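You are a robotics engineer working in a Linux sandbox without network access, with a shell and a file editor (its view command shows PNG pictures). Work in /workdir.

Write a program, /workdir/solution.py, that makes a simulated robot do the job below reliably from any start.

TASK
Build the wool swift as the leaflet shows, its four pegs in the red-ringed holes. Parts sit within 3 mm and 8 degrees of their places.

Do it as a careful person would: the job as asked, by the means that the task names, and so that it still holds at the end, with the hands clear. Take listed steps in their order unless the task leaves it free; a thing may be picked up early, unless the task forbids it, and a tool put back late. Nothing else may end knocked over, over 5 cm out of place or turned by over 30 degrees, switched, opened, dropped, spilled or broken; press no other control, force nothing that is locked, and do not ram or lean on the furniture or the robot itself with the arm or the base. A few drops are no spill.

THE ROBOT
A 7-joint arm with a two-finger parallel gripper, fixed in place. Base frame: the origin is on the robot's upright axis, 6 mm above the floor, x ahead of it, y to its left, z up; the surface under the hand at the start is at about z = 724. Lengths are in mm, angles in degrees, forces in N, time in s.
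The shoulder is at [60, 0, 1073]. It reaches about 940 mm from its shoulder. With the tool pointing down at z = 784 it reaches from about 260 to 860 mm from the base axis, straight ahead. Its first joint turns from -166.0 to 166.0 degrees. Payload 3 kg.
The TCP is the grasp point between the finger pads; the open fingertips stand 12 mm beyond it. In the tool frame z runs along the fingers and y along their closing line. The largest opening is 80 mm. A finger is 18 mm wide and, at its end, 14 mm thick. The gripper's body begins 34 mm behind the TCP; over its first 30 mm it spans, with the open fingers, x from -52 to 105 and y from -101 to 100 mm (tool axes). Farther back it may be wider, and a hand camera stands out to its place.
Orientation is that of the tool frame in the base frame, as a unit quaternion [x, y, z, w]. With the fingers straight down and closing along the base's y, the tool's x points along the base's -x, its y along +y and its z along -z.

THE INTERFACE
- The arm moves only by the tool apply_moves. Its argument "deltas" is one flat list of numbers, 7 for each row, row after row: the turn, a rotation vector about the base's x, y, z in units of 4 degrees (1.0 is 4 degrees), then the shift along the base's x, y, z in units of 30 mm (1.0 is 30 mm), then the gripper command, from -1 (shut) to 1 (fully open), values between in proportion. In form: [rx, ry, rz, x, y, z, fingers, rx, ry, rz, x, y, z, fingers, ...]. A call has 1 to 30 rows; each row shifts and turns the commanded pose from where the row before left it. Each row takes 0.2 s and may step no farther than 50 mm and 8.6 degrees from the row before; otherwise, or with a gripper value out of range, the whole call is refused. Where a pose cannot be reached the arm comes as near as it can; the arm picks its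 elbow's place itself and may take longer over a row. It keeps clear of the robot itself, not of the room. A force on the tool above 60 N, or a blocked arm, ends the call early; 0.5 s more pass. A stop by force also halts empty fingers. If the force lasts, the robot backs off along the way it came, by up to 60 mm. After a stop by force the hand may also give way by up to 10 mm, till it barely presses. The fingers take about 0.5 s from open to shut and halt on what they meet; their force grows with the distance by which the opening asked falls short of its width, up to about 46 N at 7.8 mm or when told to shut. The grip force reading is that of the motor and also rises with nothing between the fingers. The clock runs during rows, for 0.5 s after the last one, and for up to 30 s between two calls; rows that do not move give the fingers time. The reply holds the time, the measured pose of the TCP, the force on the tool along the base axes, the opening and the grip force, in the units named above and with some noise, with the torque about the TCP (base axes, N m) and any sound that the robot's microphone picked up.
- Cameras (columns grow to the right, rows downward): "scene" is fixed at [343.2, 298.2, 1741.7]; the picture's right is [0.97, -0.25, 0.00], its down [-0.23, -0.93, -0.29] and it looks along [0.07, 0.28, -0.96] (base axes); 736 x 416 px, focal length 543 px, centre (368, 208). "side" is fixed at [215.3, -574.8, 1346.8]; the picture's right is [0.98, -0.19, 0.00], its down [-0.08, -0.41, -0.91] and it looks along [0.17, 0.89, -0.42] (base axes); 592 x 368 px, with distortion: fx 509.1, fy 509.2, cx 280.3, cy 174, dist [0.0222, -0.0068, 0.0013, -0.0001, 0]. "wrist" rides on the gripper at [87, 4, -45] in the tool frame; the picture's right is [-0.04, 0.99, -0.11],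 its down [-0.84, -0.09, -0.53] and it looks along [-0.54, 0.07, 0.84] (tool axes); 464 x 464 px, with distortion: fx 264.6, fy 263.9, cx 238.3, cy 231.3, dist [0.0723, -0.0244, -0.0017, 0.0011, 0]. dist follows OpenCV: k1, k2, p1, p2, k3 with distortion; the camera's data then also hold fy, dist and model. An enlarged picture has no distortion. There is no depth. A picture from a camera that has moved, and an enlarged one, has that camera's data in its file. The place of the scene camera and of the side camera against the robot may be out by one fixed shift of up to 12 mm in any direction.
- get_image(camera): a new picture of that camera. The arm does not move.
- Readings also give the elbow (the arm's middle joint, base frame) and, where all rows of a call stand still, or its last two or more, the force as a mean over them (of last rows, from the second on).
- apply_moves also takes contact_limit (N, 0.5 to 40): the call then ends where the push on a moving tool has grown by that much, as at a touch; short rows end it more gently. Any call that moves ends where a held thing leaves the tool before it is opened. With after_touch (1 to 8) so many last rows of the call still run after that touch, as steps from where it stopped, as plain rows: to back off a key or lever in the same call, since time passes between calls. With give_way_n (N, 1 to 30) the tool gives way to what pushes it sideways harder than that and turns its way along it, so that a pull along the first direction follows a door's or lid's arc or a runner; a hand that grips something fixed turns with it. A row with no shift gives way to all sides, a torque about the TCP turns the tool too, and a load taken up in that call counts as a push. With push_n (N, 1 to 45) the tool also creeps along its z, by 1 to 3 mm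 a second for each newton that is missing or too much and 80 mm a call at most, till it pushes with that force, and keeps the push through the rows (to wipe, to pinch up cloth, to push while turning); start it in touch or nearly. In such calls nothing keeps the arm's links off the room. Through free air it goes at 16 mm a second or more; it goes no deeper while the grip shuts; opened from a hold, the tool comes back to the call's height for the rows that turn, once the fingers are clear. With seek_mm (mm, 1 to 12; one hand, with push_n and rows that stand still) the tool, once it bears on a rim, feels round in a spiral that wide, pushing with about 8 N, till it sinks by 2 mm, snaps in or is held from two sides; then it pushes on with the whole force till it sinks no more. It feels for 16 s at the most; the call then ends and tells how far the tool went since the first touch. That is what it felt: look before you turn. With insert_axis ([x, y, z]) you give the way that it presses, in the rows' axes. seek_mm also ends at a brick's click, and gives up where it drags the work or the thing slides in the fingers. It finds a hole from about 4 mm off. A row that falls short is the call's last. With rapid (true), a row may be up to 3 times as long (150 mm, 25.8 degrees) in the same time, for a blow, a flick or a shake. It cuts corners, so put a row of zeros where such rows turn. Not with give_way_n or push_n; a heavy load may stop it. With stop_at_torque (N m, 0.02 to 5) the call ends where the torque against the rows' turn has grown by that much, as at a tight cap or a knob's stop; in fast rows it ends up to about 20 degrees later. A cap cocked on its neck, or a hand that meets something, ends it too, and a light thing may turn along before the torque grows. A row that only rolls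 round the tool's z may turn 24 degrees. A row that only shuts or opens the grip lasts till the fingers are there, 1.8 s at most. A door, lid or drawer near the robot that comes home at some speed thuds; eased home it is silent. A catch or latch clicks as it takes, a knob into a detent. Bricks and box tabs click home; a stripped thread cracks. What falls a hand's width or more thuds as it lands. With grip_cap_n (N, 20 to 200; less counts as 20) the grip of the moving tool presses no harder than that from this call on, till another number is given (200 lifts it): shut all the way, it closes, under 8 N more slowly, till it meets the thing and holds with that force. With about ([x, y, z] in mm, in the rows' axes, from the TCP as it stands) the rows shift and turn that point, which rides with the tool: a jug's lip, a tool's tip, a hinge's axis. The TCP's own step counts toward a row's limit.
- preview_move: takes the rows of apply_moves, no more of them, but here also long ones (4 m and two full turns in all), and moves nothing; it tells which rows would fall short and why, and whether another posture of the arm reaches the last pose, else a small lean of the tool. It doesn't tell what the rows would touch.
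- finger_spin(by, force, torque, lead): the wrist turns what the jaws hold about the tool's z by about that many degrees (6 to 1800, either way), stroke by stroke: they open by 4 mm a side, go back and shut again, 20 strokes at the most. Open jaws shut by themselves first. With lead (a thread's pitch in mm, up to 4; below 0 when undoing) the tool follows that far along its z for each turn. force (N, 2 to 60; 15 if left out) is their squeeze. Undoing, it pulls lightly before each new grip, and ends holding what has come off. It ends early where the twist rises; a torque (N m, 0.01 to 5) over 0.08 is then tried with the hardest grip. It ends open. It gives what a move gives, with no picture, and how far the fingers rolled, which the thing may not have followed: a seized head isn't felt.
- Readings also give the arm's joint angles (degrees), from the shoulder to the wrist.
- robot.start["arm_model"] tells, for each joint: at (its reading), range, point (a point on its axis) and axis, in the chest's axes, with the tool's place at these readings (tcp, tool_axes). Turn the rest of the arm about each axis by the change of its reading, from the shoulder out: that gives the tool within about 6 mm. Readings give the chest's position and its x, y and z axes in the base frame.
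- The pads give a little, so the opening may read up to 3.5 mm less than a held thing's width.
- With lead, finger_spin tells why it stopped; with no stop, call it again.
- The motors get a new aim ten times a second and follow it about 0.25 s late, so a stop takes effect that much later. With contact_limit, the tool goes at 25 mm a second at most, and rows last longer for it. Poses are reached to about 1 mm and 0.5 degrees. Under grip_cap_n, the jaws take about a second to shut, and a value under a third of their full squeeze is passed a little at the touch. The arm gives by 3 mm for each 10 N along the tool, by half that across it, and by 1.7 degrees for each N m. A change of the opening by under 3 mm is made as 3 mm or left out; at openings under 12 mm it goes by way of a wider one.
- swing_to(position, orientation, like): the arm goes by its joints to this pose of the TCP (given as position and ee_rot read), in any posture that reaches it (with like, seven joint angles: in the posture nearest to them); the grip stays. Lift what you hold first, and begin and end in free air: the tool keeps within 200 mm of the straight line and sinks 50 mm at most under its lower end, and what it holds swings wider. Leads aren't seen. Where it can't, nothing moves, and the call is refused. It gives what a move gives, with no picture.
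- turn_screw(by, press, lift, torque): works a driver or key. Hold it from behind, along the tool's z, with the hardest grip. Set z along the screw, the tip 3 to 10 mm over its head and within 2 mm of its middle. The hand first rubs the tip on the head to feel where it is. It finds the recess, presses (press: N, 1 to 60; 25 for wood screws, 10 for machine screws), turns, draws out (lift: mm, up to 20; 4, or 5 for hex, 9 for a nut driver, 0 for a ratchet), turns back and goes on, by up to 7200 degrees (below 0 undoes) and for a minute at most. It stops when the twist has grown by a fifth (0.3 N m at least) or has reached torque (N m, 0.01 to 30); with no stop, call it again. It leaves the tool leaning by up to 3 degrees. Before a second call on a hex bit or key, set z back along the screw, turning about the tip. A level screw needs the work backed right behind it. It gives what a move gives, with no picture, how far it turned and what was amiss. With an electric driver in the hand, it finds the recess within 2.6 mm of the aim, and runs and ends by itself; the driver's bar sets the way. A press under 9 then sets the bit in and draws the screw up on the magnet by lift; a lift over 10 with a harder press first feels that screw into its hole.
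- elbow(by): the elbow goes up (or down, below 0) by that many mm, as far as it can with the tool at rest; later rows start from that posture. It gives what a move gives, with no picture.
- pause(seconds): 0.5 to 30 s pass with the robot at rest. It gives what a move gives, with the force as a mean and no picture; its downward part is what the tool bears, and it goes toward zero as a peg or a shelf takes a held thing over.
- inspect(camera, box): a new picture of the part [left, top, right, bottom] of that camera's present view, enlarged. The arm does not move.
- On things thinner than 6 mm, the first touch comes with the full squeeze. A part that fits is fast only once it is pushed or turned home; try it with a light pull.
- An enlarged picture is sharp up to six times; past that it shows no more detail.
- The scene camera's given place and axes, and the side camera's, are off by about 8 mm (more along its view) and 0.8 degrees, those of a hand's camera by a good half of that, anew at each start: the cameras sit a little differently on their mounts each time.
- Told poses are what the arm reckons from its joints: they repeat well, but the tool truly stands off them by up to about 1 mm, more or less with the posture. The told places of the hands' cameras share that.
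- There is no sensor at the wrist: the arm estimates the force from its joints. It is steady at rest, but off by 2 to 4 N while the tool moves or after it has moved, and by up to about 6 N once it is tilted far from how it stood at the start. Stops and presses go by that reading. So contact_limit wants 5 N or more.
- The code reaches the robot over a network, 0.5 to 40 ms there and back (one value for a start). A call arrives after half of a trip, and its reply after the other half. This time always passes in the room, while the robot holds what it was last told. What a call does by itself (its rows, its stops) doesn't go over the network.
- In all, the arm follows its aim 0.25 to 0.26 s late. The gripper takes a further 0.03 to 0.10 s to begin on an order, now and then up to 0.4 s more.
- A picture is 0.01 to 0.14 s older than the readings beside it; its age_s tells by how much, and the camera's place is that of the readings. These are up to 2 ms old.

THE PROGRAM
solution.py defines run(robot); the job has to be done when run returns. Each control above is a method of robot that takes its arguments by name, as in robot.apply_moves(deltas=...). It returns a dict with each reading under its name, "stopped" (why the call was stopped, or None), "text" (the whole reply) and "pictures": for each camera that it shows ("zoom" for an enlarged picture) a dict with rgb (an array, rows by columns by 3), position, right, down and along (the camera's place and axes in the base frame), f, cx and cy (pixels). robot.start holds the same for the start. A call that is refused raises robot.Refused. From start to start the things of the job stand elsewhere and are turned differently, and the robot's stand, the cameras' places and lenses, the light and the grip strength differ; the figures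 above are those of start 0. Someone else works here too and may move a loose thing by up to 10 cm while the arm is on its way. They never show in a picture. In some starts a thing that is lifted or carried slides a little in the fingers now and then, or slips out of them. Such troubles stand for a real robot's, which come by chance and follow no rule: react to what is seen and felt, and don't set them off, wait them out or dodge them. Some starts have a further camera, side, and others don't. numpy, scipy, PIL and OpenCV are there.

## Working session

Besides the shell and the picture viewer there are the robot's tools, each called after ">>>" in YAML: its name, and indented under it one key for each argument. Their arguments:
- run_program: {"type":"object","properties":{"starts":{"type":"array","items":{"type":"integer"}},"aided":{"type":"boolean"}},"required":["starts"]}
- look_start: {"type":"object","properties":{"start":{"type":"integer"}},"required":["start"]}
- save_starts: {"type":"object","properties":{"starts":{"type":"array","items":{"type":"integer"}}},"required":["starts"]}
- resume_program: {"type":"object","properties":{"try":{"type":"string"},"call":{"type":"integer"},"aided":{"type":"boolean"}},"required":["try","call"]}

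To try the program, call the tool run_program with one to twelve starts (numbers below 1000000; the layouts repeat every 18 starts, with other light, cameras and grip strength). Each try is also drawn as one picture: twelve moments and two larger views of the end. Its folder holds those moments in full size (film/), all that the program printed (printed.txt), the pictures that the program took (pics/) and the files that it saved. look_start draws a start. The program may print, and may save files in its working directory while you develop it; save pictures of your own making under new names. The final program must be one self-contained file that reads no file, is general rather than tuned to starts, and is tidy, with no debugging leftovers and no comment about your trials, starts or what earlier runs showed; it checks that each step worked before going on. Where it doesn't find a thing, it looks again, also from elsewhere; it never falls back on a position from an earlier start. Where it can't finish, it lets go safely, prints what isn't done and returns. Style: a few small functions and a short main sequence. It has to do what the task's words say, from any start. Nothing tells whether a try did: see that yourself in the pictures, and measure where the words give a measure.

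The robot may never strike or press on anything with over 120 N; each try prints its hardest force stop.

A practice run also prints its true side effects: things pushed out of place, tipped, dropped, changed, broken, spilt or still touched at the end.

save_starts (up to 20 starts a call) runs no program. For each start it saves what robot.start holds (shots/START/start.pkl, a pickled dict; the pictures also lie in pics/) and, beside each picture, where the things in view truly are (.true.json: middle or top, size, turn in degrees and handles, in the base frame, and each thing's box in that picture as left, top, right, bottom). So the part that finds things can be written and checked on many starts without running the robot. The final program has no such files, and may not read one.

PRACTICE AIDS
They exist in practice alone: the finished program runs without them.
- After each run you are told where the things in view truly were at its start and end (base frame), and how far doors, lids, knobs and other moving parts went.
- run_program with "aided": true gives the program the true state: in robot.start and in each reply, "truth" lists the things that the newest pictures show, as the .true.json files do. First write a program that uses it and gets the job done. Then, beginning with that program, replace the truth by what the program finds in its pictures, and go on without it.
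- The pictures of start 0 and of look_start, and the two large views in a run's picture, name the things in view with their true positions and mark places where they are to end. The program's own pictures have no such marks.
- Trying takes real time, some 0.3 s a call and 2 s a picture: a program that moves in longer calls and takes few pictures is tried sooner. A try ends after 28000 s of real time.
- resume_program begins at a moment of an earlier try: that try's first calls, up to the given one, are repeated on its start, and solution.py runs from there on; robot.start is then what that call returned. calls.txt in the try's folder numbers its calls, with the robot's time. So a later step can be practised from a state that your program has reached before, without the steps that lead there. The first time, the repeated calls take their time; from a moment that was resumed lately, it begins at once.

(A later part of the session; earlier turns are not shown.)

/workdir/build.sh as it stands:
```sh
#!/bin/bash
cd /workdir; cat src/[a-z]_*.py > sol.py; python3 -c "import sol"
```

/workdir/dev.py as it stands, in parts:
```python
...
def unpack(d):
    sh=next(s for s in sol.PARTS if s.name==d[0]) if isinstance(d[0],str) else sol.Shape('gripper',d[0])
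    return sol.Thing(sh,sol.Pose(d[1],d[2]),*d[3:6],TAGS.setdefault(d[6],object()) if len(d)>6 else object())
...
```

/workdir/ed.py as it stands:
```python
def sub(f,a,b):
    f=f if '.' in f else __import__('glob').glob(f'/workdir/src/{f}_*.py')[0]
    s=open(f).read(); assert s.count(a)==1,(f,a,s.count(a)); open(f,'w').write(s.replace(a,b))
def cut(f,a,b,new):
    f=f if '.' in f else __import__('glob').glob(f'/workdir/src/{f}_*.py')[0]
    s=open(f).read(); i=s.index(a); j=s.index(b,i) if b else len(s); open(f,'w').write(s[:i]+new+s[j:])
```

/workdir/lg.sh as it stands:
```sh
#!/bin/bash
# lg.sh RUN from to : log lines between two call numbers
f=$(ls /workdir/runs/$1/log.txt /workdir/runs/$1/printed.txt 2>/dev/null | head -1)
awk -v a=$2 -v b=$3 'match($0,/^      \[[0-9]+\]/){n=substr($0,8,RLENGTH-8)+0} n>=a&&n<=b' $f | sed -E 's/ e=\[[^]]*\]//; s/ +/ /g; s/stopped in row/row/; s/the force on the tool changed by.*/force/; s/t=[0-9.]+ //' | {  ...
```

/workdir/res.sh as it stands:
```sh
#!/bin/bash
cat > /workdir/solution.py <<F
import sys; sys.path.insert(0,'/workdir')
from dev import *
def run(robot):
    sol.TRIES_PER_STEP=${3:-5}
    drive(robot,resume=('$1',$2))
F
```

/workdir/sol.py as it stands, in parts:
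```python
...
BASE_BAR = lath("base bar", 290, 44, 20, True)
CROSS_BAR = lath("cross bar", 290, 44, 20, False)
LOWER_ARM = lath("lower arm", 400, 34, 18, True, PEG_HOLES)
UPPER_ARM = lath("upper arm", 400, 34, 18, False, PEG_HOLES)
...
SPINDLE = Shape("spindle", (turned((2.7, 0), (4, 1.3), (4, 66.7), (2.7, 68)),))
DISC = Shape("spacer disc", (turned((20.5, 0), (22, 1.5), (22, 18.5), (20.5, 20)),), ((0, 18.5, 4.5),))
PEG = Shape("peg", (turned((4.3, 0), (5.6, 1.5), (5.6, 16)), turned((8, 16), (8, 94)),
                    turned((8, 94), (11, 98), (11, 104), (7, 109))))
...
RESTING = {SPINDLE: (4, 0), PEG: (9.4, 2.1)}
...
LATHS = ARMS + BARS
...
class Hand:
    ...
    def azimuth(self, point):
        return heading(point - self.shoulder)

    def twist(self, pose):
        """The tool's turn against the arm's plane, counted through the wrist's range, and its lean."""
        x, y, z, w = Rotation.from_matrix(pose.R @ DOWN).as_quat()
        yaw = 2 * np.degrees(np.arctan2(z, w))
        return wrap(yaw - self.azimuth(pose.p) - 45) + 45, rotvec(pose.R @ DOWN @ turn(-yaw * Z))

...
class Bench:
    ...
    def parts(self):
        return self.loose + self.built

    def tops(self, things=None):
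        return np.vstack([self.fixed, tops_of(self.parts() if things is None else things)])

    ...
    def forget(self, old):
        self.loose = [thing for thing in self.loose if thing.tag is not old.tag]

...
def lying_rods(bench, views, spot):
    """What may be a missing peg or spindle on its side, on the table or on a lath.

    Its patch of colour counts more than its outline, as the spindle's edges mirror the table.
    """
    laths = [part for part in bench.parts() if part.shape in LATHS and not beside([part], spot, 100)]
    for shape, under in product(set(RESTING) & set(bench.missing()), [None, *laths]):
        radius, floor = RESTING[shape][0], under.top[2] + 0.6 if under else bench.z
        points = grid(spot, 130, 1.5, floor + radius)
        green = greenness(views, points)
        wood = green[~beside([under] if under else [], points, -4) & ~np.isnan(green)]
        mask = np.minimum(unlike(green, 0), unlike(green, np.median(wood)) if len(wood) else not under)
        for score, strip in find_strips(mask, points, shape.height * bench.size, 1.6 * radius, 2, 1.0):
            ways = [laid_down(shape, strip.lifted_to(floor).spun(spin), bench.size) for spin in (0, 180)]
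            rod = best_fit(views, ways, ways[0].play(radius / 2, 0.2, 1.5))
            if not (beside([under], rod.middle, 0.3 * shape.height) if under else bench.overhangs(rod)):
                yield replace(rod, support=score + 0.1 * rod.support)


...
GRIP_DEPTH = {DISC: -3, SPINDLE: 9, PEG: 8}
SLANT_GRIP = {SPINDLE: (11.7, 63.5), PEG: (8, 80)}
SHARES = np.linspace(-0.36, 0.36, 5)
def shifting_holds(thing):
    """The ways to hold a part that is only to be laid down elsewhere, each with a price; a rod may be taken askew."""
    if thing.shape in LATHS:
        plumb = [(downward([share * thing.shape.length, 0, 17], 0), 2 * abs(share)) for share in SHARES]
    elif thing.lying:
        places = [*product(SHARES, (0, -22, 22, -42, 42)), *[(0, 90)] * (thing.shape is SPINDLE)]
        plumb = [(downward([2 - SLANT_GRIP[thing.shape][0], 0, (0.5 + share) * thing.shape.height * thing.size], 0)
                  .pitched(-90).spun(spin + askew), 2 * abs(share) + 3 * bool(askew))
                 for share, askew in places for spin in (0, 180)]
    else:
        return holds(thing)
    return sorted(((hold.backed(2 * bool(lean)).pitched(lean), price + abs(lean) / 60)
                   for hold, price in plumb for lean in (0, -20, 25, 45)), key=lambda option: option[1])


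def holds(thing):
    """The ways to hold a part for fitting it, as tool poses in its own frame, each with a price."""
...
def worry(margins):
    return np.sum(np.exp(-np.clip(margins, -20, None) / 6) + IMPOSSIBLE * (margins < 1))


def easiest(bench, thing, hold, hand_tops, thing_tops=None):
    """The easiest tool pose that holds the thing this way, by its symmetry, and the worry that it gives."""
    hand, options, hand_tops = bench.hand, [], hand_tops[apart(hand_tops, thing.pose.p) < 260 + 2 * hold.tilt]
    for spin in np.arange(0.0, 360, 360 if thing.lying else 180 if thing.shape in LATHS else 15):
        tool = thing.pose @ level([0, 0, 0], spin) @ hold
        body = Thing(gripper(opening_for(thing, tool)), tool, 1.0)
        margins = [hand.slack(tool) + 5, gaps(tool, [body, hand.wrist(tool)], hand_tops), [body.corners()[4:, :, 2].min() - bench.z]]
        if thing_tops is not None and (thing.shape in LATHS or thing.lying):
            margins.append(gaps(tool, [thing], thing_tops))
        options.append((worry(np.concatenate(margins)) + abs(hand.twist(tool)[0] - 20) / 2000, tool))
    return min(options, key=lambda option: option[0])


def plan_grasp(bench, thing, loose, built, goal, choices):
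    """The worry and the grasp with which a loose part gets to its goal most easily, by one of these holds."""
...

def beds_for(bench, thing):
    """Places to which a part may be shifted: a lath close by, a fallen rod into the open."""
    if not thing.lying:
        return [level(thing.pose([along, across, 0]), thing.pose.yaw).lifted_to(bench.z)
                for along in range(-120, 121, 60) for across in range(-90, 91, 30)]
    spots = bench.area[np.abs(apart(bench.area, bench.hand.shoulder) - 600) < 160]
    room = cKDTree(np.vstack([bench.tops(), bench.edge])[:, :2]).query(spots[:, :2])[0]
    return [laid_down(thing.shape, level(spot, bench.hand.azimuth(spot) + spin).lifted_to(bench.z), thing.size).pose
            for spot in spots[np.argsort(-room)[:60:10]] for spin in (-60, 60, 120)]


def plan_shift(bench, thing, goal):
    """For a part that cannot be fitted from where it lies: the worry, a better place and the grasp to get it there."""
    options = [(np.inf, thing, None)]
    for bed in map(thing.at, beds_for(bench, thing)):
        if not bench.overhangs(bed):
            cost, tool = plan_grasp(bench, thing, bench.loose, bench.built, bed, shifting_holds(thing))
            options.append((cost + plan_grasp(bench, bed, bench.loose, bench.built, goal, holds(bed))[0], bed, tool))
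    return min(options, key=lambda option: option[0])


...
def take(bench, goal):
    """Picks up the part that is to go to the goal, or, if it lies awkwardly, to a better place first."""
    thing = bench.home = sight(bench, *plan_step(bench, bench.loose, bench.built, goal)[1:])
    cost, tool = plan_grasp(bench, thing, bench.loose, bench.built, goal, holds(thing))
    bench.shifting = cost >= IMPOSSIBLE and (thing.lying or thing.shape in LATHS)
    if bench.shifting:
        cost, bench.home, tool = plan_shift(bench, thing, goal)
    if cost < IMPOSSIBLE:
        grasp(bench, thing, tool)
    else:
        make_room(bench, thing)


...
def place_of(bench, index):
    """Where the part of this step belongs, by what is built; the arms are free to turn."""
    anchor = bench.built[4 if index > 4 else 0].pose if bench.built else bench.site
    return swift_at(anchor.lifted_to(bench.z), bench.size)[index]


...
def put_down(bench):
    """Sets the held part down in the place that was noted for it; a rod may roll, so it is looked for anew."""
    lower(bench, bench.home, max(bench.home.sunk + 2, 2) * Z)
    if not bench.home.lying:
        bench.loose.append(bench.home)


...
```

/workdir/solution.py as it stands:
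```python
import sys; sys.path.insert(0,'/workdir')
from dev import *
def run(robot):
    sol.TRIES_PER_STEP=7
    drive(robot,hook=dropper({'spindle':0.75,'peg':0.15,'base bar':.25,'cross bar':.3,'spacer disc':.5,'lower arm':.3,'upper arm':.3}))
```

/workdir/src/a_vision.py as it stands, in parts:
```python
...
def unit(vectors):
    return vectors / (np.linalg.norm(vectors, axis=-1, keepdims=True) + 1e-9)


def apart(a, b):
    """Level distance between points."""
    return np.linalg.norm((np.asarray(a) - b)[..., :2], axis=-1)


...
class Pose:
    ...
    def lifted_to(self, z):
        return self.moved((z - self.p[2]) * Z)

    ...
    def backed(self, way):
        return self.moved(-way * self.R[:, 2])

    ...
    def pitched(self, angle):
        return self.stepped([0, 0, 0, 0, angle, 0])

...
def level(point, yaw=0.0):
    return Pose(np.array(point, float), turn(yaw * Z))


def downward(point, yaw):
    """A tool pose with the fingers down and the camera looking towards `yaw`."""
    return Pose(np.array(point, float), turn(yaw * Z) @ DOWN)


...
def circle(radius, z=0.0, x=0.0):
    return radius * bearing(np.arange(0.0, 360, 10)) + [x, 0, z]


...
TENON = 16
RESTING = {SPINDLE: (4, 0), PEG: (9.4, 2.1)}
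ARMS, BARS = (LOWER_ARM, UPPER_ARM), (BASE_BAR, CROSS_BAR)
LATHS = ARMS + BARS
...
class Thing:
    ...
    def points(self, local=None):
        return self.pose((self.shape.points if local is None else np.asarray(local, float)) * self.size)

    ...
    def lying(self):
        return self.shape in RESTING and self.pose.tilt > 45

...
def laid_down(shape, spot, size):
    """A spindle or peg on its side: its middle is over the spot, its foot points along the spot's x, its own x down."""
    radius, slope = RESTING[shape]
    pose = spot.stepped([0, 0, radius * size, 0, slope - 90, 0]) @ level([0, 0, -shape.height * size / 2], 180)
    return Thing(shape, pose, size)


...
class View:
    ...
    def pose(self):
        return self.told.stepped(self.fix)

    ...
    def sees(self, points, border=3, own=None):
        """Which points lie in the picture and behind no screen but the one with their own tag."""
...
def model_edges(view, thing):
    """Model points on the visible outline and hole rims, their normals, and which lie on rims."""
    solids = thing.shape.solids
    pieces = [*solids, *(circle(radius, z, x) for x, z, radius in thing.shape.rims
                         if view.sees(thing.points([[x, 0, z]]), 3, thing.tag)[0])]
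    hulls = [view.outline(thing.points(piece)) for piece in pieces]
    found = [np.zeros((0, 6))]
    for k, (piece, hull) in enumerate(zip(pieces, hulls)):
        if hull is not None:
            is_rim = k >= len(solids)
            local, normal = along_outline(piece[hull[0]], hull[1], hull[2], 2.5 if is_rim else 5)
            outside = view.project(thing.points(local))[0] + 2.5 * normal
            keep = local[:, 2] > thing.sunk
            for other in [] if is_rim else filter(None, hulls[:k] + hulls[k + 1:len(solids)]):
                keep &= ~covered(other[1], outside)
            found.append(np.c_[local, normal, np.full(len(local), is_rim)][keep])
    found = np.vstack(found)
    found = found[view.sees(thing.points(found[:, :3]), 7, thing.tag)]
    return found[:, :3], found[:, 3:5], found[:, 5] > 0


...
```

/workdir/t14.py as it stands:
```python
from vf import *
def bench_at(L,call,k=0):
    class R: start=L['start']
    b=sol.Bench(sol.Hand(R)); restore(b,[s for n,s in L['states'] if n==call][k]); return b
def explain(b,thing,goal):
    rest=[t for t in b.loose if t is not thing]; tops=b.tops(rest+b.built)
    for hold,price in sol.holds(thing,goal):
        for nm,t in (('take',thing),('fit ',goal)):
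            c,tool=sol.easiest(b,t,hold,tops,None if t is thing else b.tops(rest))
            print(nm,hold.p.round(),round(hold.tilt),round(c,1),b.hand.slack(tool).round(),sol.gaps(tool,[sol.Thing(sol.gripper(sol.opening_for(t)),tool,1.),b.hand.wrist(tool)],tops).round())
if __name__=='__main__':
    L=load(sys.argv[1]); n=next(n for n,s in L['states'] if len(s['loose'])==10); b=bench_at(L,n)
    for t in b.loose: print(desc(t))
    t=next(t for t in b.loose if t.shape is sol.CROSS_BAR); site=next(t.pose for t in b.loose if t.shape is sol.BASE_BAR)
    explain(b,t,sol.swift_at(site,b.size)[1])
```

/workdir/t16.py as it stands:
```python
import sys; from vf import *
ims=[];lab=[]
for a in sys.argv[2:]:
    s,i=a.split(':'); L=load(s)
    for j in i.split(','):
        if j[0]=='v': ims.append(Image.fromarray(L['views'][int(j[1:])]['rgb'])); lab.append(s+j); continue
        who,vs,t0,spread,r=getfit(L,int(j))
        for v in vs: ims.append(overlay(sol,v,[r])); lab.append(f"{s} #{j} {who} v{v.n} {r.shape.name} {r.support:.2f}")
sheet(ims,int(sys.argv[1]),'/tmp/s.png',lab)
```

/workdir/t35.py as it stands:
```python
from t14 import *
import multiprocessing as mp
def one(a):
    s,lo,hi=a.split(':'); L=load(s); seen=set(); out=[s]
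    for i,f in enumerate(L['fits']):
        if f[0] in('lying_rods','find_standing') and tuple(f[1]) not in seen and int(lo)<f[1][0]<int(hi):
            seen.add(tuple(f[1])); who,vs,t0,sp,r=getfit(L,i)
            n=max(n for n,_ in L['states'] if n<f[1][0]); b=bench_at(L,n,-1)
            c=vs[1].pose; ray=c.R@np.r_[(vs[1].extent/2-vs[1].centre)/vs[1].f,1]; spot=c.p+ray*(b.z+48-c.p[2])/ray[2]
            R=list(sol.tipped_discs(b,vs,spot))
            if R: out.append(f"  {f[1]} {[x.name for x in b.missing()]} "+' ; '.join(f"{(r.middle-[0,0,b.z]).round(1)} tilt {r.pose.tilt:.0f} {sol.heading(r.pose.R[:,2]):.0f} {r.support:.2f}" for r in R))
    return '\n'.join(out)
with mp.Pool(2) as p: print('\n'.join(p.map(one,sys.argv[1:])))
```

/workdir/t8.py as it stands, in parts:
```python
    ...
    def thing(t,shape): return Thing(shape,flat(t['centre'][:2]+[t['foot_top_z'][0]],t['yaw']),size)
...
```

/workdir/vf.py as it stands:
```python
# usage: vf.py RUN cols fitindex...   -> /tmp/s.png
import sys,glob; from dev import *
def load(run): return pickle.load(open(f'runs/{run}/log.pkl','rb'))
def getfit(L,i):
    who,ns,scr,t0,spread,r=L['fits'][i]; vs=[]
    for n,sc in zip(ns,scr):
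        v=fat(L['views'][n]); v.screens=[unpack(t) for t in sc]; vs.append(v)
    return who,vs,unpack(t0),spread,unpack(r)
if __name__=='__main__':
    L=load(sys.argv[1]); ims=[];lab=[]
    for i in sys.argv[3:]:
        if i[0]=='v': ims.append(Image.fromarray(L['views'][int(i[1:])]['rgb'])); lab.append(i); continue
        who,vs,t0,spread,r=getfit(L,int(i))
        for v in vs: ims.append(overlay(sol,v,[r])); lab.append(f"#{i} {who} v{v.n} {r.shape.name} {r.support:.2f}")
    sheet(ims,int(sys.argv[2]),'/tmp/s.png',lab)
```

```bash
cd /workdir && python3 - <<'E'
from ed import *
sub('a','''    solids = thing.shape.solids
    pieces = [*solids, *(circle(radius, z, x) for x, z, radius in thing.shape.rims
                         if view.sees(thing.points([[x, 0, z]]), 3, thing.tag)[0])]''','''    solids, facing = thing.shape.solids, unit(view.pose.p - thing.top) @ thing.pose.R[:, 2] > 0.2
    pieces = [*solids, *(circle(radius, z, x) for x, z, radius in thing.shape.rims
                         if facing and view.sees(thing.points([[x, 0, z]]), 3, thing.tag)[0])]''')
sub('e','''    else:
        return holds(thing)
    return sorted''','''    elif thing.shape is DISC:
        plumb = [(downward([0, 0, 10], 0).pitched(lean).backed(6), 0) for lean in (0, -90)]
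    else:
        return holds(thing)
    return sorted''')
sub('e','''        options.append((worry(np.concatenate(margins)) + abs(hand.twist(tool)[0] - 20) / 2000, tool))''',
'''        awkward = abs(hand.twist(tool)[0] - 20) / 2000 + 10 * tool.R[2, 1] ** 2
        options.append((worry(np.concatenate(margins)) + awkward, tool))''')
cut('e','def beds_for','def plan_shift','''def beds_for(bench, thing):
    """Places to which a part may be shifted: a lath close by, a round part into the open."""
    if thing.shape in LATHS:
        return [level(thing.pose([along, across, 0]), thing.pose.yaw).lifted_to(bench.z)
                for along in range(-120, 121, 60) for across in range(-90, 91, 30)]
    spots = bench.area[np.abs(apart(bench.area, bench.hand.shoulder) - 600) < 160]
    room = cKDTree(np.vstack([bench.tops(), bench.edge])[:, :2]).query(spots[:, :2])[0]
    return [laid_down(thing.shape, level(spot, bench.hand.azimuth(spot) + spin).lifted_to(bench.z), thing.size).pose
            for spot in spots[np.argsort(-room)[:60:10]] for spin in (-60, 60, 120)]


''')
sub('a','''RESTING = {SPINDLE: (4, 0), PEG: (9.4, 2.1)}
ARMS, BARS = (LOWER_ARM, UPPER_ARM), (BASE_BAR, CROSS_BAR)''','''RESTING = {SPINDLE: (4, 0), PEG: (9.4, 2.1), DISC: (21.7, 45)}
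ARMS, BARS, RODS = (LOWER_ARM, UPPER_ARM), (BASE_BAR, CROSS_BAR), (SPINDLE, PEG)''')
sub('a','self.shape in RESTING and','self.shape in RODS and')
sub('a','''    """A spindle or peg on its side: its middle is over the spot, its foot points along the spot's x, its own x down."""''',
'''    """A rod on its side, or the disc tipped so that it drops flat; its foot points along the spot's x, its x down."""''')
sub('d','set(RESTING) &','set(RODS) &')
sub('f','(thing.lying or thing.shape in LATHS)\n','(thing.lying or thing.shape not in RODS)\n')
sub('f','''    if not bench.home.lying:
''','''    if bench.home.pose.tilt < 20:
''')
sub('f','a rod may roll, so it is looked for anew','what may roll or tip is looked for anew')
E
./build.sh; python3 t35.py 036_start40:240:313 ; ./res.sh 036_start40 217 6
```

```text
036_start40
  [243, 245, 247] ['spacer disc'] [383.7 518.9  22.7] tilt 90 103 0.99
  [249, 251, 253] ['spacer disc'] [383.7 519.   21.9] tilt 90 -77 0.99 ; [383.7 519.   21.9] tilt 90 103 0.99
  [255, 257, 259] ['spacer disc'] [383.8 518.9  22.3] tilt 90 -77 0.99
  [267, 269, 271] ['spacer disc'] [567.8 766.4  20.1] tilt 48 43 0.73
  [279, 281, 283] ['spacer disc'] [382.5 519.4  23.9] tilt 90 -76 0.99 ; [219.8 680.1  24.5] tilt 77 137 0.41
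  [285, 287, 289] ['spacer disc'] [383.8 519.   22.1] tilt 90 103 0.98 ; [391.9 527.2  10.2] tilt 85 106 0.53 ; [206.2 478.3  23.3] tilt 58 109 0.48
  [291, 293, 295] ['spacer disc'] [383.9 519.   21.8] tilt 90 103 0.99 ; [383.9 519.   21.8] tilt 90 103 0.99 ; [427.7 558.   23. ] tilt 55 115 0.48
  [297, 299, 301] ['spacer disc'] [698.2 355.3  14.2] tilt 71 -136 0.40 ; [694.6 280.3  15.4] tilt 88 134 0.56 ; [643.6 318.7  14.1] tilt 84 44 0.44
  [303, 305, 307] ['spacer disc'] [591.6 242.9  16.8] tilt 12 -48 0.45 ; [632.  322.1  18.2] tilt 70 44 0.52 ; [680.2 283.6  22.4] tilt 88 132 0.49
  [309, 311, 313] ['spacer disc'] [383.8 519.1  22. ] tilt 90 103 0.99
```

>>> resume_program:
  try: "036_start40"
  call: 217

```text
start 40: the program ran to its end; ended at 804 s after 208 calls; force stops 0; side effects: none; picture: runs/037_start40/film.png
truly, at the start (base frame, mm): swift base bar middle [306.0, 540.0, 733.0], turned 109.0 degrees; swift cross bar middle [491.0, 625.0, 733.0], turned -67.0 degrees; steel spindle middle [592.0, 242.0, 760.0], turned -46.0 degrees; swift spacer disc middle [569.0, 380.0, 733.0], turned -140.0 degrees; swift arm middle [260.0, 757.0, 732.0], turned 53.0 degrees; swift arm middle [105.0, 786.0, 732.0], turned 42.0 degrees; swift peg middle [635.0, 352.0, 781.0], turned -27.0 degrees; swift peg middle [678.0, 290.0, 781.0], turned -46.0 degrees; swift peg middle [665.0, 380.0, 781.0], turned -54.0 degrees; swift peg middle [717.0, 328.0, 781.0], turned -46.0 degrees
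truly, at the end (base frame, mm): swift base bar middle [306.0, 540.0, 733.0], turned 109.0 degrees; swift cross bar middle [306.0, 539.0, 733.0], turned 19.0 degrees; steel spindle middle [306.0, 540.0, 759.0], turned -62.0 degrees; swift spacer disc middle [383.0, 519.0, 745.0], turned 14.0 degrees; swift arm middle [260.0, 757.0, 732.0], turned 53.0 degrees; swift arm middle [105.0, 786.0, 732.0], turned 42.0 degrees; swift peg middle [635.0, 352.0, 781.0], turned -27.0 degrees; swift peg middle [678.0, 290.0, 781.0], turned -46.0 degrees; swift peg middle [665.0, 380.0, 781.0], turned -54.0 degrees; swift peg middle [717.0, 328.0, 781.0], turned -46.0 degrees
built 3 misfit 0 off [] | 249:spacer disc is not where it was | 281:spacer disc is not where it was | 313:spacer disc is not where it was | 345:spacer disc is not where it was | 388:spacer disc is not where it was | 420:spacer disc is not where it was
```

```bash
cd /workdir && ./lg.sh 037_start40 240 250 | grep -v narrow_down | tail; i=$(grep -m1 ' sight ' runs/037_start40/log.txt | sed 's/.*fit#\([0-9]*\).*/\1/'); python3 t16.py 2 037_start40:$i
```

```text
 fit#19 find_standing [243, 245, 247] spacer disc p=[362.09 512.35 723.2 ] yaw=0.0 tilsup=0.16 d=[-2.01 1.75 0. ] [0. 0. 0.]
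 fit#20 find_standing [243, 245, 247] spacer disc p=[382.58 520.78 742.32] yaw=0.0 tilsup=0.08 d=[1.68 1.08 0.12] [0. 0. 0.]
 fit#21 find_standing [243, 245, 247] spacer disc p=[355.1 546.88 742.3 ] yaw=0.0 tilsup=0.07 d=[-0.6 -0.12 0.1 ] [0. 0. 0.]
 fit#22 find_standing [243, 245, 247] spacer disc p=[415.92 568.84 742.1 ] yaw=0.0 tilsup=0.10 d=[-1.38 0.14 -0.1 ] [0. 0. 0.]
 fit#23 find_standing [243, 245, 247] spacer disc p=[327.79 494.45 742.14] yaw=0.0 tilsup=0.07 d=[-1.31 -0.75 -0.06] [0. 0. 0.]
 [248] apply n=13 p=[343.7, 470.3, 853.6] F=[-1.7, -2.1, -1.9] w=80.1 
 fit#297 sight [249] spacer disc p=[386.05 509.3 745.09] yaw=-61.0 tilsup=0.00 d=[0. 0. 0.] [0. 0. 0.]
Setback: the spacer disc is not where it was
== call 249: step 3 spacer disc
 [250] apply n=7 p=[344.2, 470.3, 1073.6] F=[-1.1, -3.0, -0.9] w=80.1 
```

View /tmp/s.png

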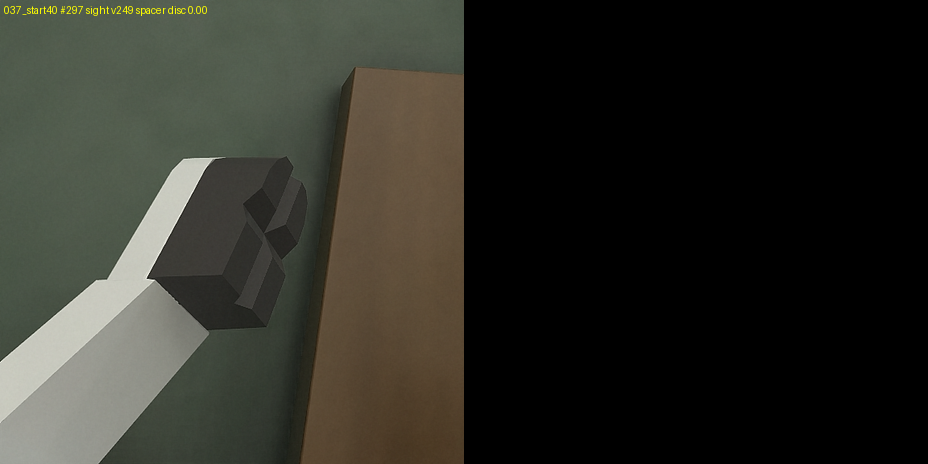

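```bash
cd /workdir && python3 - <<'E'
from ed import *
sub('a','self.shape in RODS and self.pose.tilt > 45','self.pose.tilt > 45')
sub('a','DISC: (21.7, 45)','DISC: (21.8, 43)')
sub('e','''    elif thing.shape is DISC:
        plumb = [(downward([0, 0, 10], 0).pitched(lean).backed(6), 0) for lean in (0, -90)]
''','')
sub('e','PEG: (8, 80)}','PEG: (8, 80), DISC: (4, 14)}')
sub('f','(thing.lying or thing.shape not in RODS)\n','(thing.lying or thing.shape in LATHS)\n')
sub('f','''    if bench.home.pose.tilt < 20:
''','''    if not bench.home.lying:
''')
E
./build.sh; ./res.sh 036_start40 217 6
```

```text
(no output)
```

>>> resume_program:
  try: "036_start40"
  call: 217

```text
start 40: the program ran to its end; ended at 934 s after 286 calls; force stops 0; side effects: none; picture: runs/038_start40/film.png
truly, at the start (base frame, mm): swift base bar middle [306.0, 540.0, 733.0], turned 109.0 degrees; swift cross bar middle [491.0, 625.0, 733.0], turned -67.0 degrees; steel spindle middle [592.0, 242.0, 760.0], turned -46.0 degrees; swift spacer disc middle [569.0, 380.0, 733.0], turned -140.0 degrees; swift arm middle [260.0, 757.0, 732.0], turned 53.0 degrees; swift arm middle [105.0, 786.0, 732.0], turned 42.0 degrees; swift peg middle [635.0, 352.0, 781.0], turned -27.0 degrees; swift peg middle [678.0, 290.0, 781.0], turned -46.0 degrees; swift peg middle [665.0, 380.0, 781.0], turned -54.0 degrees; swift peg middle [717.0, 328.0, 781.0], turned -46.0 degrees
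truly, at the end (base frame, mm): swift base bar middle [288.0, 536.0, 733.0], turned 110.0 degrees; swift cross bar middle [289.0, 536.0, 733.0], turned 20.0 degrees; steel spindle middle [288.0, 536.0, 759.0], turned -60.0 degrees; swift spacer disc middle [383.0, 519.0, 745.0], turned 14.0 degrees; swift arm middle [260.0, 757.0, 732.0], turned 53.0 degrees; swift arm middle [105.0, 786.0, 732.0], turned 42.0 degrees; swift peg middle [635.0, 352.0, 781.0], turned -27.0 degrees; swift peg middle [678.0, 290.0, 781.0], turned -46.0 degrees; swift peg middle [665.0, 380.0, 781.0], turned -54.0 degrees; swift peg middle [717.0, 328.0, 781.0], turned -46.0 degrees
built 3 misfit 0 off [] |
```

```bash
cd /workdir && ./lg.sh 038_start40 246 330 | grep -v 'narrow_down\|find_standing' | head -60; cat > t36.py <<'E'
from t14 import *
L=load(sys.argv[1]); name=sys.argv[2]
f=[f for f in L['fits'] if f[0]=='sight' and f[5][0].startswith(name)][int(sys.argv[3])]; t=unpack(f[5])
n=min(n for n,_ in L['states'] if n>=f[1][0]); b=bench_at(L,n,0); b.forget(t); b.loose.append(t)
goal=sol.place_of(b,len(b.built)); tops=b.tops([o for o in b.parts() if o is not t])
R=sorted([(sol.easiest(b,t,h,tops)[0]+p,h) for h,p in sol.shifting_holds(t)],key=lambda x:x[0]); print([round(c,1) for c,h in R[:10]])
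for bed in map(t.at,sol.beds_for(b,t)):
    print(sol.plan_grasp(b,t,b.loose,b.built,bed,sol.shifting_holds(t))[0],sol.plan_grasp(b,bed,b.loose,b.built,goal,sol.holds(bed))[0])
E
python3 t36.py 038_start40 spacer 0
```

```text
 [246] apply n=10 p=[377.7, 540.0, 932.0] F=[-1.1, -1.1, -2.3] w=80.1 
 [248] apply n=5 p=[384.1, 518.5, 805.4] F=[-2.3, 0.4, -1.4] w=80.1 
 fit#297 sight [249] spacer disc p=[385.93 509.35 745.14] yaw=-50.9 tilsup=0.98 d=[-0.15 0.22 0.1 ] [-0.06 -0. -0. ]
 [250] apply n=2 p=[384.1, 518.6, 805.7] F=[-2.3, 0.4, -1.3] w=55.9 
 [251] apply n=2 p=[385.0, 518.3, 824.5] F=[-2.0, -2.4, -1.8] w=55.9 
 [252] apply n=16 p=[267.6, 524.5, 824.4] F=[0.1, 0.3, -0.8] w=55.9 
 [253] apply n=3 p=[267.3, 524.7, 774.6] F=[-0.8, -0.9, 0.8] w=55.9 
 [254] apply {'contact_limit': 10} n=10 p=[267.7, 524.8, 738.6] F=[-0.6, 0.7, -1.4] w=55.9 
 [255] apply n=2 p=[267.7, 524.4, 739.5] F=[-0.7, -0.3, -1.4] w=43.2 
 [256] apply {'contact_limit': 15} n=6 p=[257.6, 542.0, 739.4] F=[-1.0, -1.0, -1.8] w=43.2 
 [257] apply n=2 p=[257.9, 543.0, 739.2] F=[-1.2, -2.3, -1.3] w=43.2 
 [258] apply n=2 p=[257.8, 543.0, 739.2] F=[-0.6, -2.0, -0.7] w=43.2 
 [259] apply n=2 p=[258.6, 541.8, 739.2] F=[-0.4, -1.1, -0.8] w=43.2 
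 [260] apply n=2 p=[258.6, 541.8, 739.2] F=[-0.3, -1.5, -0.6] w=56.3 
 [261] apply n=7 p=[258.1, 541.8, 779.3] F=[-1.7, -0.3, -1.6] w=56.3 
== call 261: step 3 spacer disc
 [262] apply n=27 p=[339.5, 474.4, 1024.2] F=[0.1, -1.4, -2.2] w=56.3 
 [264] apply n=12 p=[212.0, 528.9, 1023.6] F=[-1.0, -0.5, -1.1] w=56.3 
 fit#298 find_swift [263, 265] cross bar p=[299. 555.63 723.2 ] yaw=-160.5 tilsup=0.65 d=[-0.69 0.37 0. ] [0. 0. 0.12]
 fit#299 find_swift [263, 265] cross bar p=[298.99 555.64 723.2 ] yaw=-160.5 tilsup=0.66 d=[-0.68 0.37 0. ] [ 0. 0. -0.48]
 [266] apply n=3 p=[212.7, 528.7, 1074.1] F=[-0.5, -1.9, -3.2] w=56.3 
 [267] apply n=2 p=[212.7, 528.7, 1074.1] F=[-0.5, -2.1, -3.1] w=80.1 
 [268] apply n=6 p=[203.7, 499.6, 1193.5] F=[-0.3, -0.5, -1.6] w=80.1 
 [270] apply n=8 p=[422.1, 373.5, 1193.3] F=[-1.2, -1.0, -2.9] w=80.1 
 [272] apply n=8 p=[554.5, 160.1, 1193.5] F=[-0.1, -0.8, -0.9] w=80.1 
 [274] apply n=19 p=[-49.1, 509.7, 1193.3] F=[-1.1, -1.6, -2.0] w=80.1 
 [275] swing {'position': [-49.1, 509.7, 1193.3], 'orientation': [0.7772429263776722, -0.629196654686687, 0.0010003126465607105, -0.0020006252931214215], 'like': [102.09245400685043, 0, 0, 110, 0, 70,
 [277] apply n=22 p=[696.0, 314.3, 930.4] F=[-1.9, -1.3, -2.4] w=80.1 
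 [279] apply n=10 p=[697.2, 334.9, 930.8] F=[-1.8, -0.9, -2.3] w=80.1 
 [281] apply n=10 p=[680.4, 346.1, 931.0] F=[-1.0, -1.2, -2.9] w=80.1 
 [283] apply n=18 p=[607.0, 228.9, 930.8] F=[-0.9, -0.6, -2.0] w=80.1 
 [285] apply n=10 p=[609.9, 248.3, 930.4] F=[-2.4, -2.3, -3.0] w=80.1 
 [287] apply n=10 p=[593.6, 259.7, 930.9] F=[-1.7, -0.6, -0.3] w=80.1 
 [289] apply n=13 p=[404.5, 525.0, 931.0] F=[-1.7, -0.8, -1.5] w=80.1 
 [291] apply n=10 p=[396.8, 541.4, 930.2] F=[-0.6, -1.2, -1.2] w=80.1 
 [293] apply n=10 p=[376.4, 542.1, 930.9] F=[0.3, -2.3, -1.2] w=80.1 
 [295] apply n=5 p=[383.0, 519.0, 805.3] F=[-1.7, -0.2, -0.8] w=80.1 
 fit#597 sight [296] spacer disc p=[386.21 509.26 745.52] yaw=62.1 tilsup=0.98 d=[-0.05 -0.09 -0.1 ] [-0.03 0. 0. ]
 [297] apply n=2 p=[383.0, 519.1, 805.5] F=[-1.7, -0.1, -0.8] w=55.9 
 [298] apply n=2 p=[383.3, 519.1, 823.3] F=[-1.7, 0.4, -2.8] w=55.9 
 [299] apply n=14 p=[259.8, 541.6, 822.5] F=[-1.0, -2.3, -1.4] w=55.9 
 [300] apply n=3 p=[259.5, 541.4, 773.5] F=[-1.8, -1.4, -2.0] w=55.9 
 [301] apply {'contact_limit': 10} n=10 p=[259.1, 541.8, 738.2] F=[0.2, -0.4, -1.7] w=55.9 
 [302] apply n=2 p=[259.2, 541.7, 738.3] F=[-0.3, -0.5, -2.0] w=43.2 
 [303] apply {'contact_limit': 15} n=6 p=[250.0, 523.6, 738.1] F=[-0.3, 0.2, -0.8] w=43.2 
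 [304] apply n=2 p=[249.1, 524.7, 738.1] F=[0.4, -0.7, -1.5] w=43.2 
 [305] apply n=2 p=[248.9, 524.7, 738.1] F=[0.0, -0.6, -1.1] w=43.2 
 [306] apply n=2 p=[249.8, 523.6, 738.2] F=[-0.2, 1.1, -1.4] w=43.2 
 [307] apply n=2 p=[249.9, 523.6, 738.3] F=[-0.1, 0.5, -1.4] w=56.3 
 [308] apply n=7 p=[249.7, 523.4, 778.2] F=[-1.3, -2.1, -1.6] w=56.3 
== call 308: step 3 spacer disc
 [309] apply n=2 p=[249.6, 523.5, 788.1] F=[-1.3, -0.2, -1.7] w=56.3 
 [310] apply n=25 p=[331.4, 456.6, 1023.4] F=[-1.0, -2.3, -3.6] w=56.3 
 [312] apply n=12 p=[203.4, 510.0, 1023.0] F=[-0.3, -1.3, -1.1] w=56.3 
 fit#598 find_swift [311, 313] cross bar p=[289.51 537.19 723.2 ] yaw=-160.5 tilsup=0.65 d=[0.04 0.47 0. ] [0. 0. 0.07]
 fit#599 find_swift [311, 313] cross bar p=[289.51 537.19 723.2 ] yaw=-160.5 tilsup=0.65 d=[0.05 0.47 0. ] [ 0. 0. -0.47]
 [314] apply n=3 p=[203.7, 509.5, 1073.4] F=[-0.9, -1.2, -1.5] w=56.3 
 [315] apply n=2 p=[203.7, 509.5, 1073.4] F=[-0.9, -1.2, -1.4] w=80.1 
 [316] apply n=6 p=[201.3, 500.3, 1193.7] F=[-1.8, -0.8, -2.9] w=80.1 
 [318] apply n=8 p=[419.5, 375.8, 1193.4] F=[-1.5, -1.1, -1.7] w=80.1 
[np.float64(0.8), np.float64(1.1), np.float64(1.2), np.float64(1.2), np.float64(1.4), np.float64(1.4), np.float64(1.4), np.float64(1.5), np.float64(1.6), np.float64(1.6)]
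3.317608921860133 253.49899342311232
3.2991851950512934 253.57245985225032
1.1841439729656351 253.49052544094317
2.9006134644636528 253.50170129936436
1.1650561909935153 253.57739615937922
1.1849522725164139 253.4886791822954
104.6188060792825 253.51418110310775
3.3100288943061087 253.57246727439895
1.1841439074238607 253.52521921209578
105.60667158618546 253.50605237832778
2.8872076186387474 253.57237939415802
1.1841542245500556 253.5019166240904
2.9118414699971593 253.49834660614204
2.8835883928083295 253.57237939415802
1.1917487394330866 253.48868270931973
113.59431616090875 253.91751515962596
1.906125989857865 356.88304547988355
2.5533396216633917 253.49032353485444
```

```bash
cd /workdir && python3 - <<'E'
from ed import *
sub('e','''            options.append((cost + plan_grasp(bench, bed, bench.loose, bench.built, goal, holds(bed))[0], bed, tool))''',
'''            if thing.shape is not DISC:
                cost += plan_grasp(bench, bed, bench.loose, bench.built, goal, holds(bed))[0]
            options.append((cost, bed, tool))''')
E
./build.sh; ./res.sh 036_start40 217 6
```

```text
(no output)
```

>>> resume_program:
  try: "036_start40"
  call: 217

```text
start 40: the program ran to its end; ended at 757 s after 266 calls; force stops 0; side effects: none; picture: runs/039_start40/film.png
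truly, at the start (base frame, mm): swift base bar middle [306.0, 540.0, 733.0], turned 109.0 degrees; swift cross bar middle [491.0, 625.0, 733.0], turned -67.0 degrees; steel spindle middle [592.0, 242.0, 760.0], turned -46.0 degrees; swift spacer disc middle [569.0, 380.0, 733.0], turned -140.0 degrees; swift arm middle [260.0, 757.0, 732.0], turned 53.0 degrees; swift arm middle [105.0, 786.0, 732.0], turned 42.0 degrees; swift peg middle [635.0, 352.0, 781.0], turned -27.0 degrees; swift peg middle [678.0, 290.0, 781.0], turned -46.0 degrees; swift peg middle [665.0, 380.0, 781.0], turned -54.0 degrees; swift peg middle [717.0, 328.0, 781.0], turned -46.0 degrees
truly, at the end (base frame, mm): swift base bar middle [306.0, 539.0, 733.0], turned 109.0 degrees; swift cross bar middle [306.0, 539.0, 733.0], turned 19.0 degrees; steel spindle middle [307.0, 540.0, 759.0], turned -60.0 degrees; swift spacer disc middle [307.0, 540.0, 752.0], turned 48.0 degrees; swift arm middle [307.0, 541.0, 771.0], turned -70.0 degrees; swift arm middle [307.0, 541.0, 771.0], turned -161.0 degrees; swift peg middle [175.0, 495.0, 818.0], turned 15.0 degrees; swift peg middle [260.0, 671.0, 818.0], turned 8.0 degrees; swift peg middle [438.0, 586.0, 818.0], turned -19.0 degrees; swift peg middle [353.0, 410.0, 818.0], turned -102.0 degrees
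built 10 misfit 1.8 off [1.1] |
```

```bash
cd /workdir && ./res.sh 036_start42 140 7
```

```text
(no output)
```

>>> resume_program:
  try: "036_start42"
  call: 140

```text
start 42: the program ran to its end; ended at 1107 s after 561 calls; force stops 0; side effects: none; picture: runs/040_start42/film.png
truly, at the start (base frame, mm): 
truly, at the end (base frame, mm): swift base bar middle [381.0, 515.0, 747.0], turned -132.0 degrees; swift cross bar middle [381.0, 516.0, 747.0], turned -42.0 degrees; steel spindle middle [381.0, 516.0, 773.0], turned 171.0 degrees; swift spacer disc middle [381.0, 516.0, 766.0], turned 52.0 degrees; swift arm middle [382.0, 517.0, 785.0], turned 48.0 degrees; swift arm middle [382.0, 517.0, 785.0], turned -42.0 degrees; swift peg middle [485.0, 424.0, 832.0], turned -37.0 degrees; swift peg middle [279.0, 610.0, 832.0], turned -76.0 degrees; swift peg middle [289.0, 414.0, 832.0], turned -22.0 degrees; swift peg middle [475.0, 619.0, 832.0], turned -68.0 degrees
built 10 misfit 1.1 off [0.9] | 175:fingers missed spindle | 209:fingers missed spindle | 303:spindle is not where it was
```

```bash
cd /workdir && ./res.sh 036_start45 130 7
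```

```text
(no output)
```

>>> resume_program:
  try: "036_start45"
  call: 130

```text
start 45: the program ran to its end; ended at 664 s after 316 calls; force stops 0; side effects: none; picture: runs/041_start45/film.png
truly, at the start (base frame, mm): 
truly, at the end (base frame, mm): swift base bar middle [581.0, 0.0, 744.0], turned -30.0 degrees; swift cross bar middle [581.0, 0.0, 744.0], turned -120.0 degrees; steel spindle middle [580.0, 0.0, 771.0], turned -29.0 degrees; swift spacer disc middle [580.0, 0.0, 764.0], turned 31.0 degrees; swift arm middle [580.0, 0.0, 783.0], turned -29.0 degrees; swift arm middle [580.0, 0.0, 783.0], turned -119.0 degrees; swift peg middle [513.0, -120.0, 829.0], turned -5.0 degrees; swift peg middle [647.0, 119.0, 829.0], turned -52.0 degrees; swift peg middle [699.0, -66.0, 829.0], turned -81.0 degrees; swift peg middle [460.0, 67.0, 829.0], turned -114.0 degrees
built 10 misfit 0.7 off [1.6, 0.9] |
```

```bash
cd /workdir && ./res.sh 036_start50 187 7
```

```text
(no output)
```

>>> resume_program:
  try: "036_start50"
  call: 187

```text
start 50: the program ran to its end; ended at 836 s after 299 calls; force stops 0; side effects: none; picture: runs/042_start50/film.png
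truly, at the start (base frame, mm): 
truly, at the end (base frame, mm): 
built 2 misfit 0 off [] | 247:not found: spindle | 285:not found: spindle | 323:not found: spindle | 373:not found: spindle | 471:arm did not get to [124. 517. 859.] (None) | 473:arm did not get to [124. 517. 859.] (None) | 475:arm did not get to [123. 517. 858.] (None)
```

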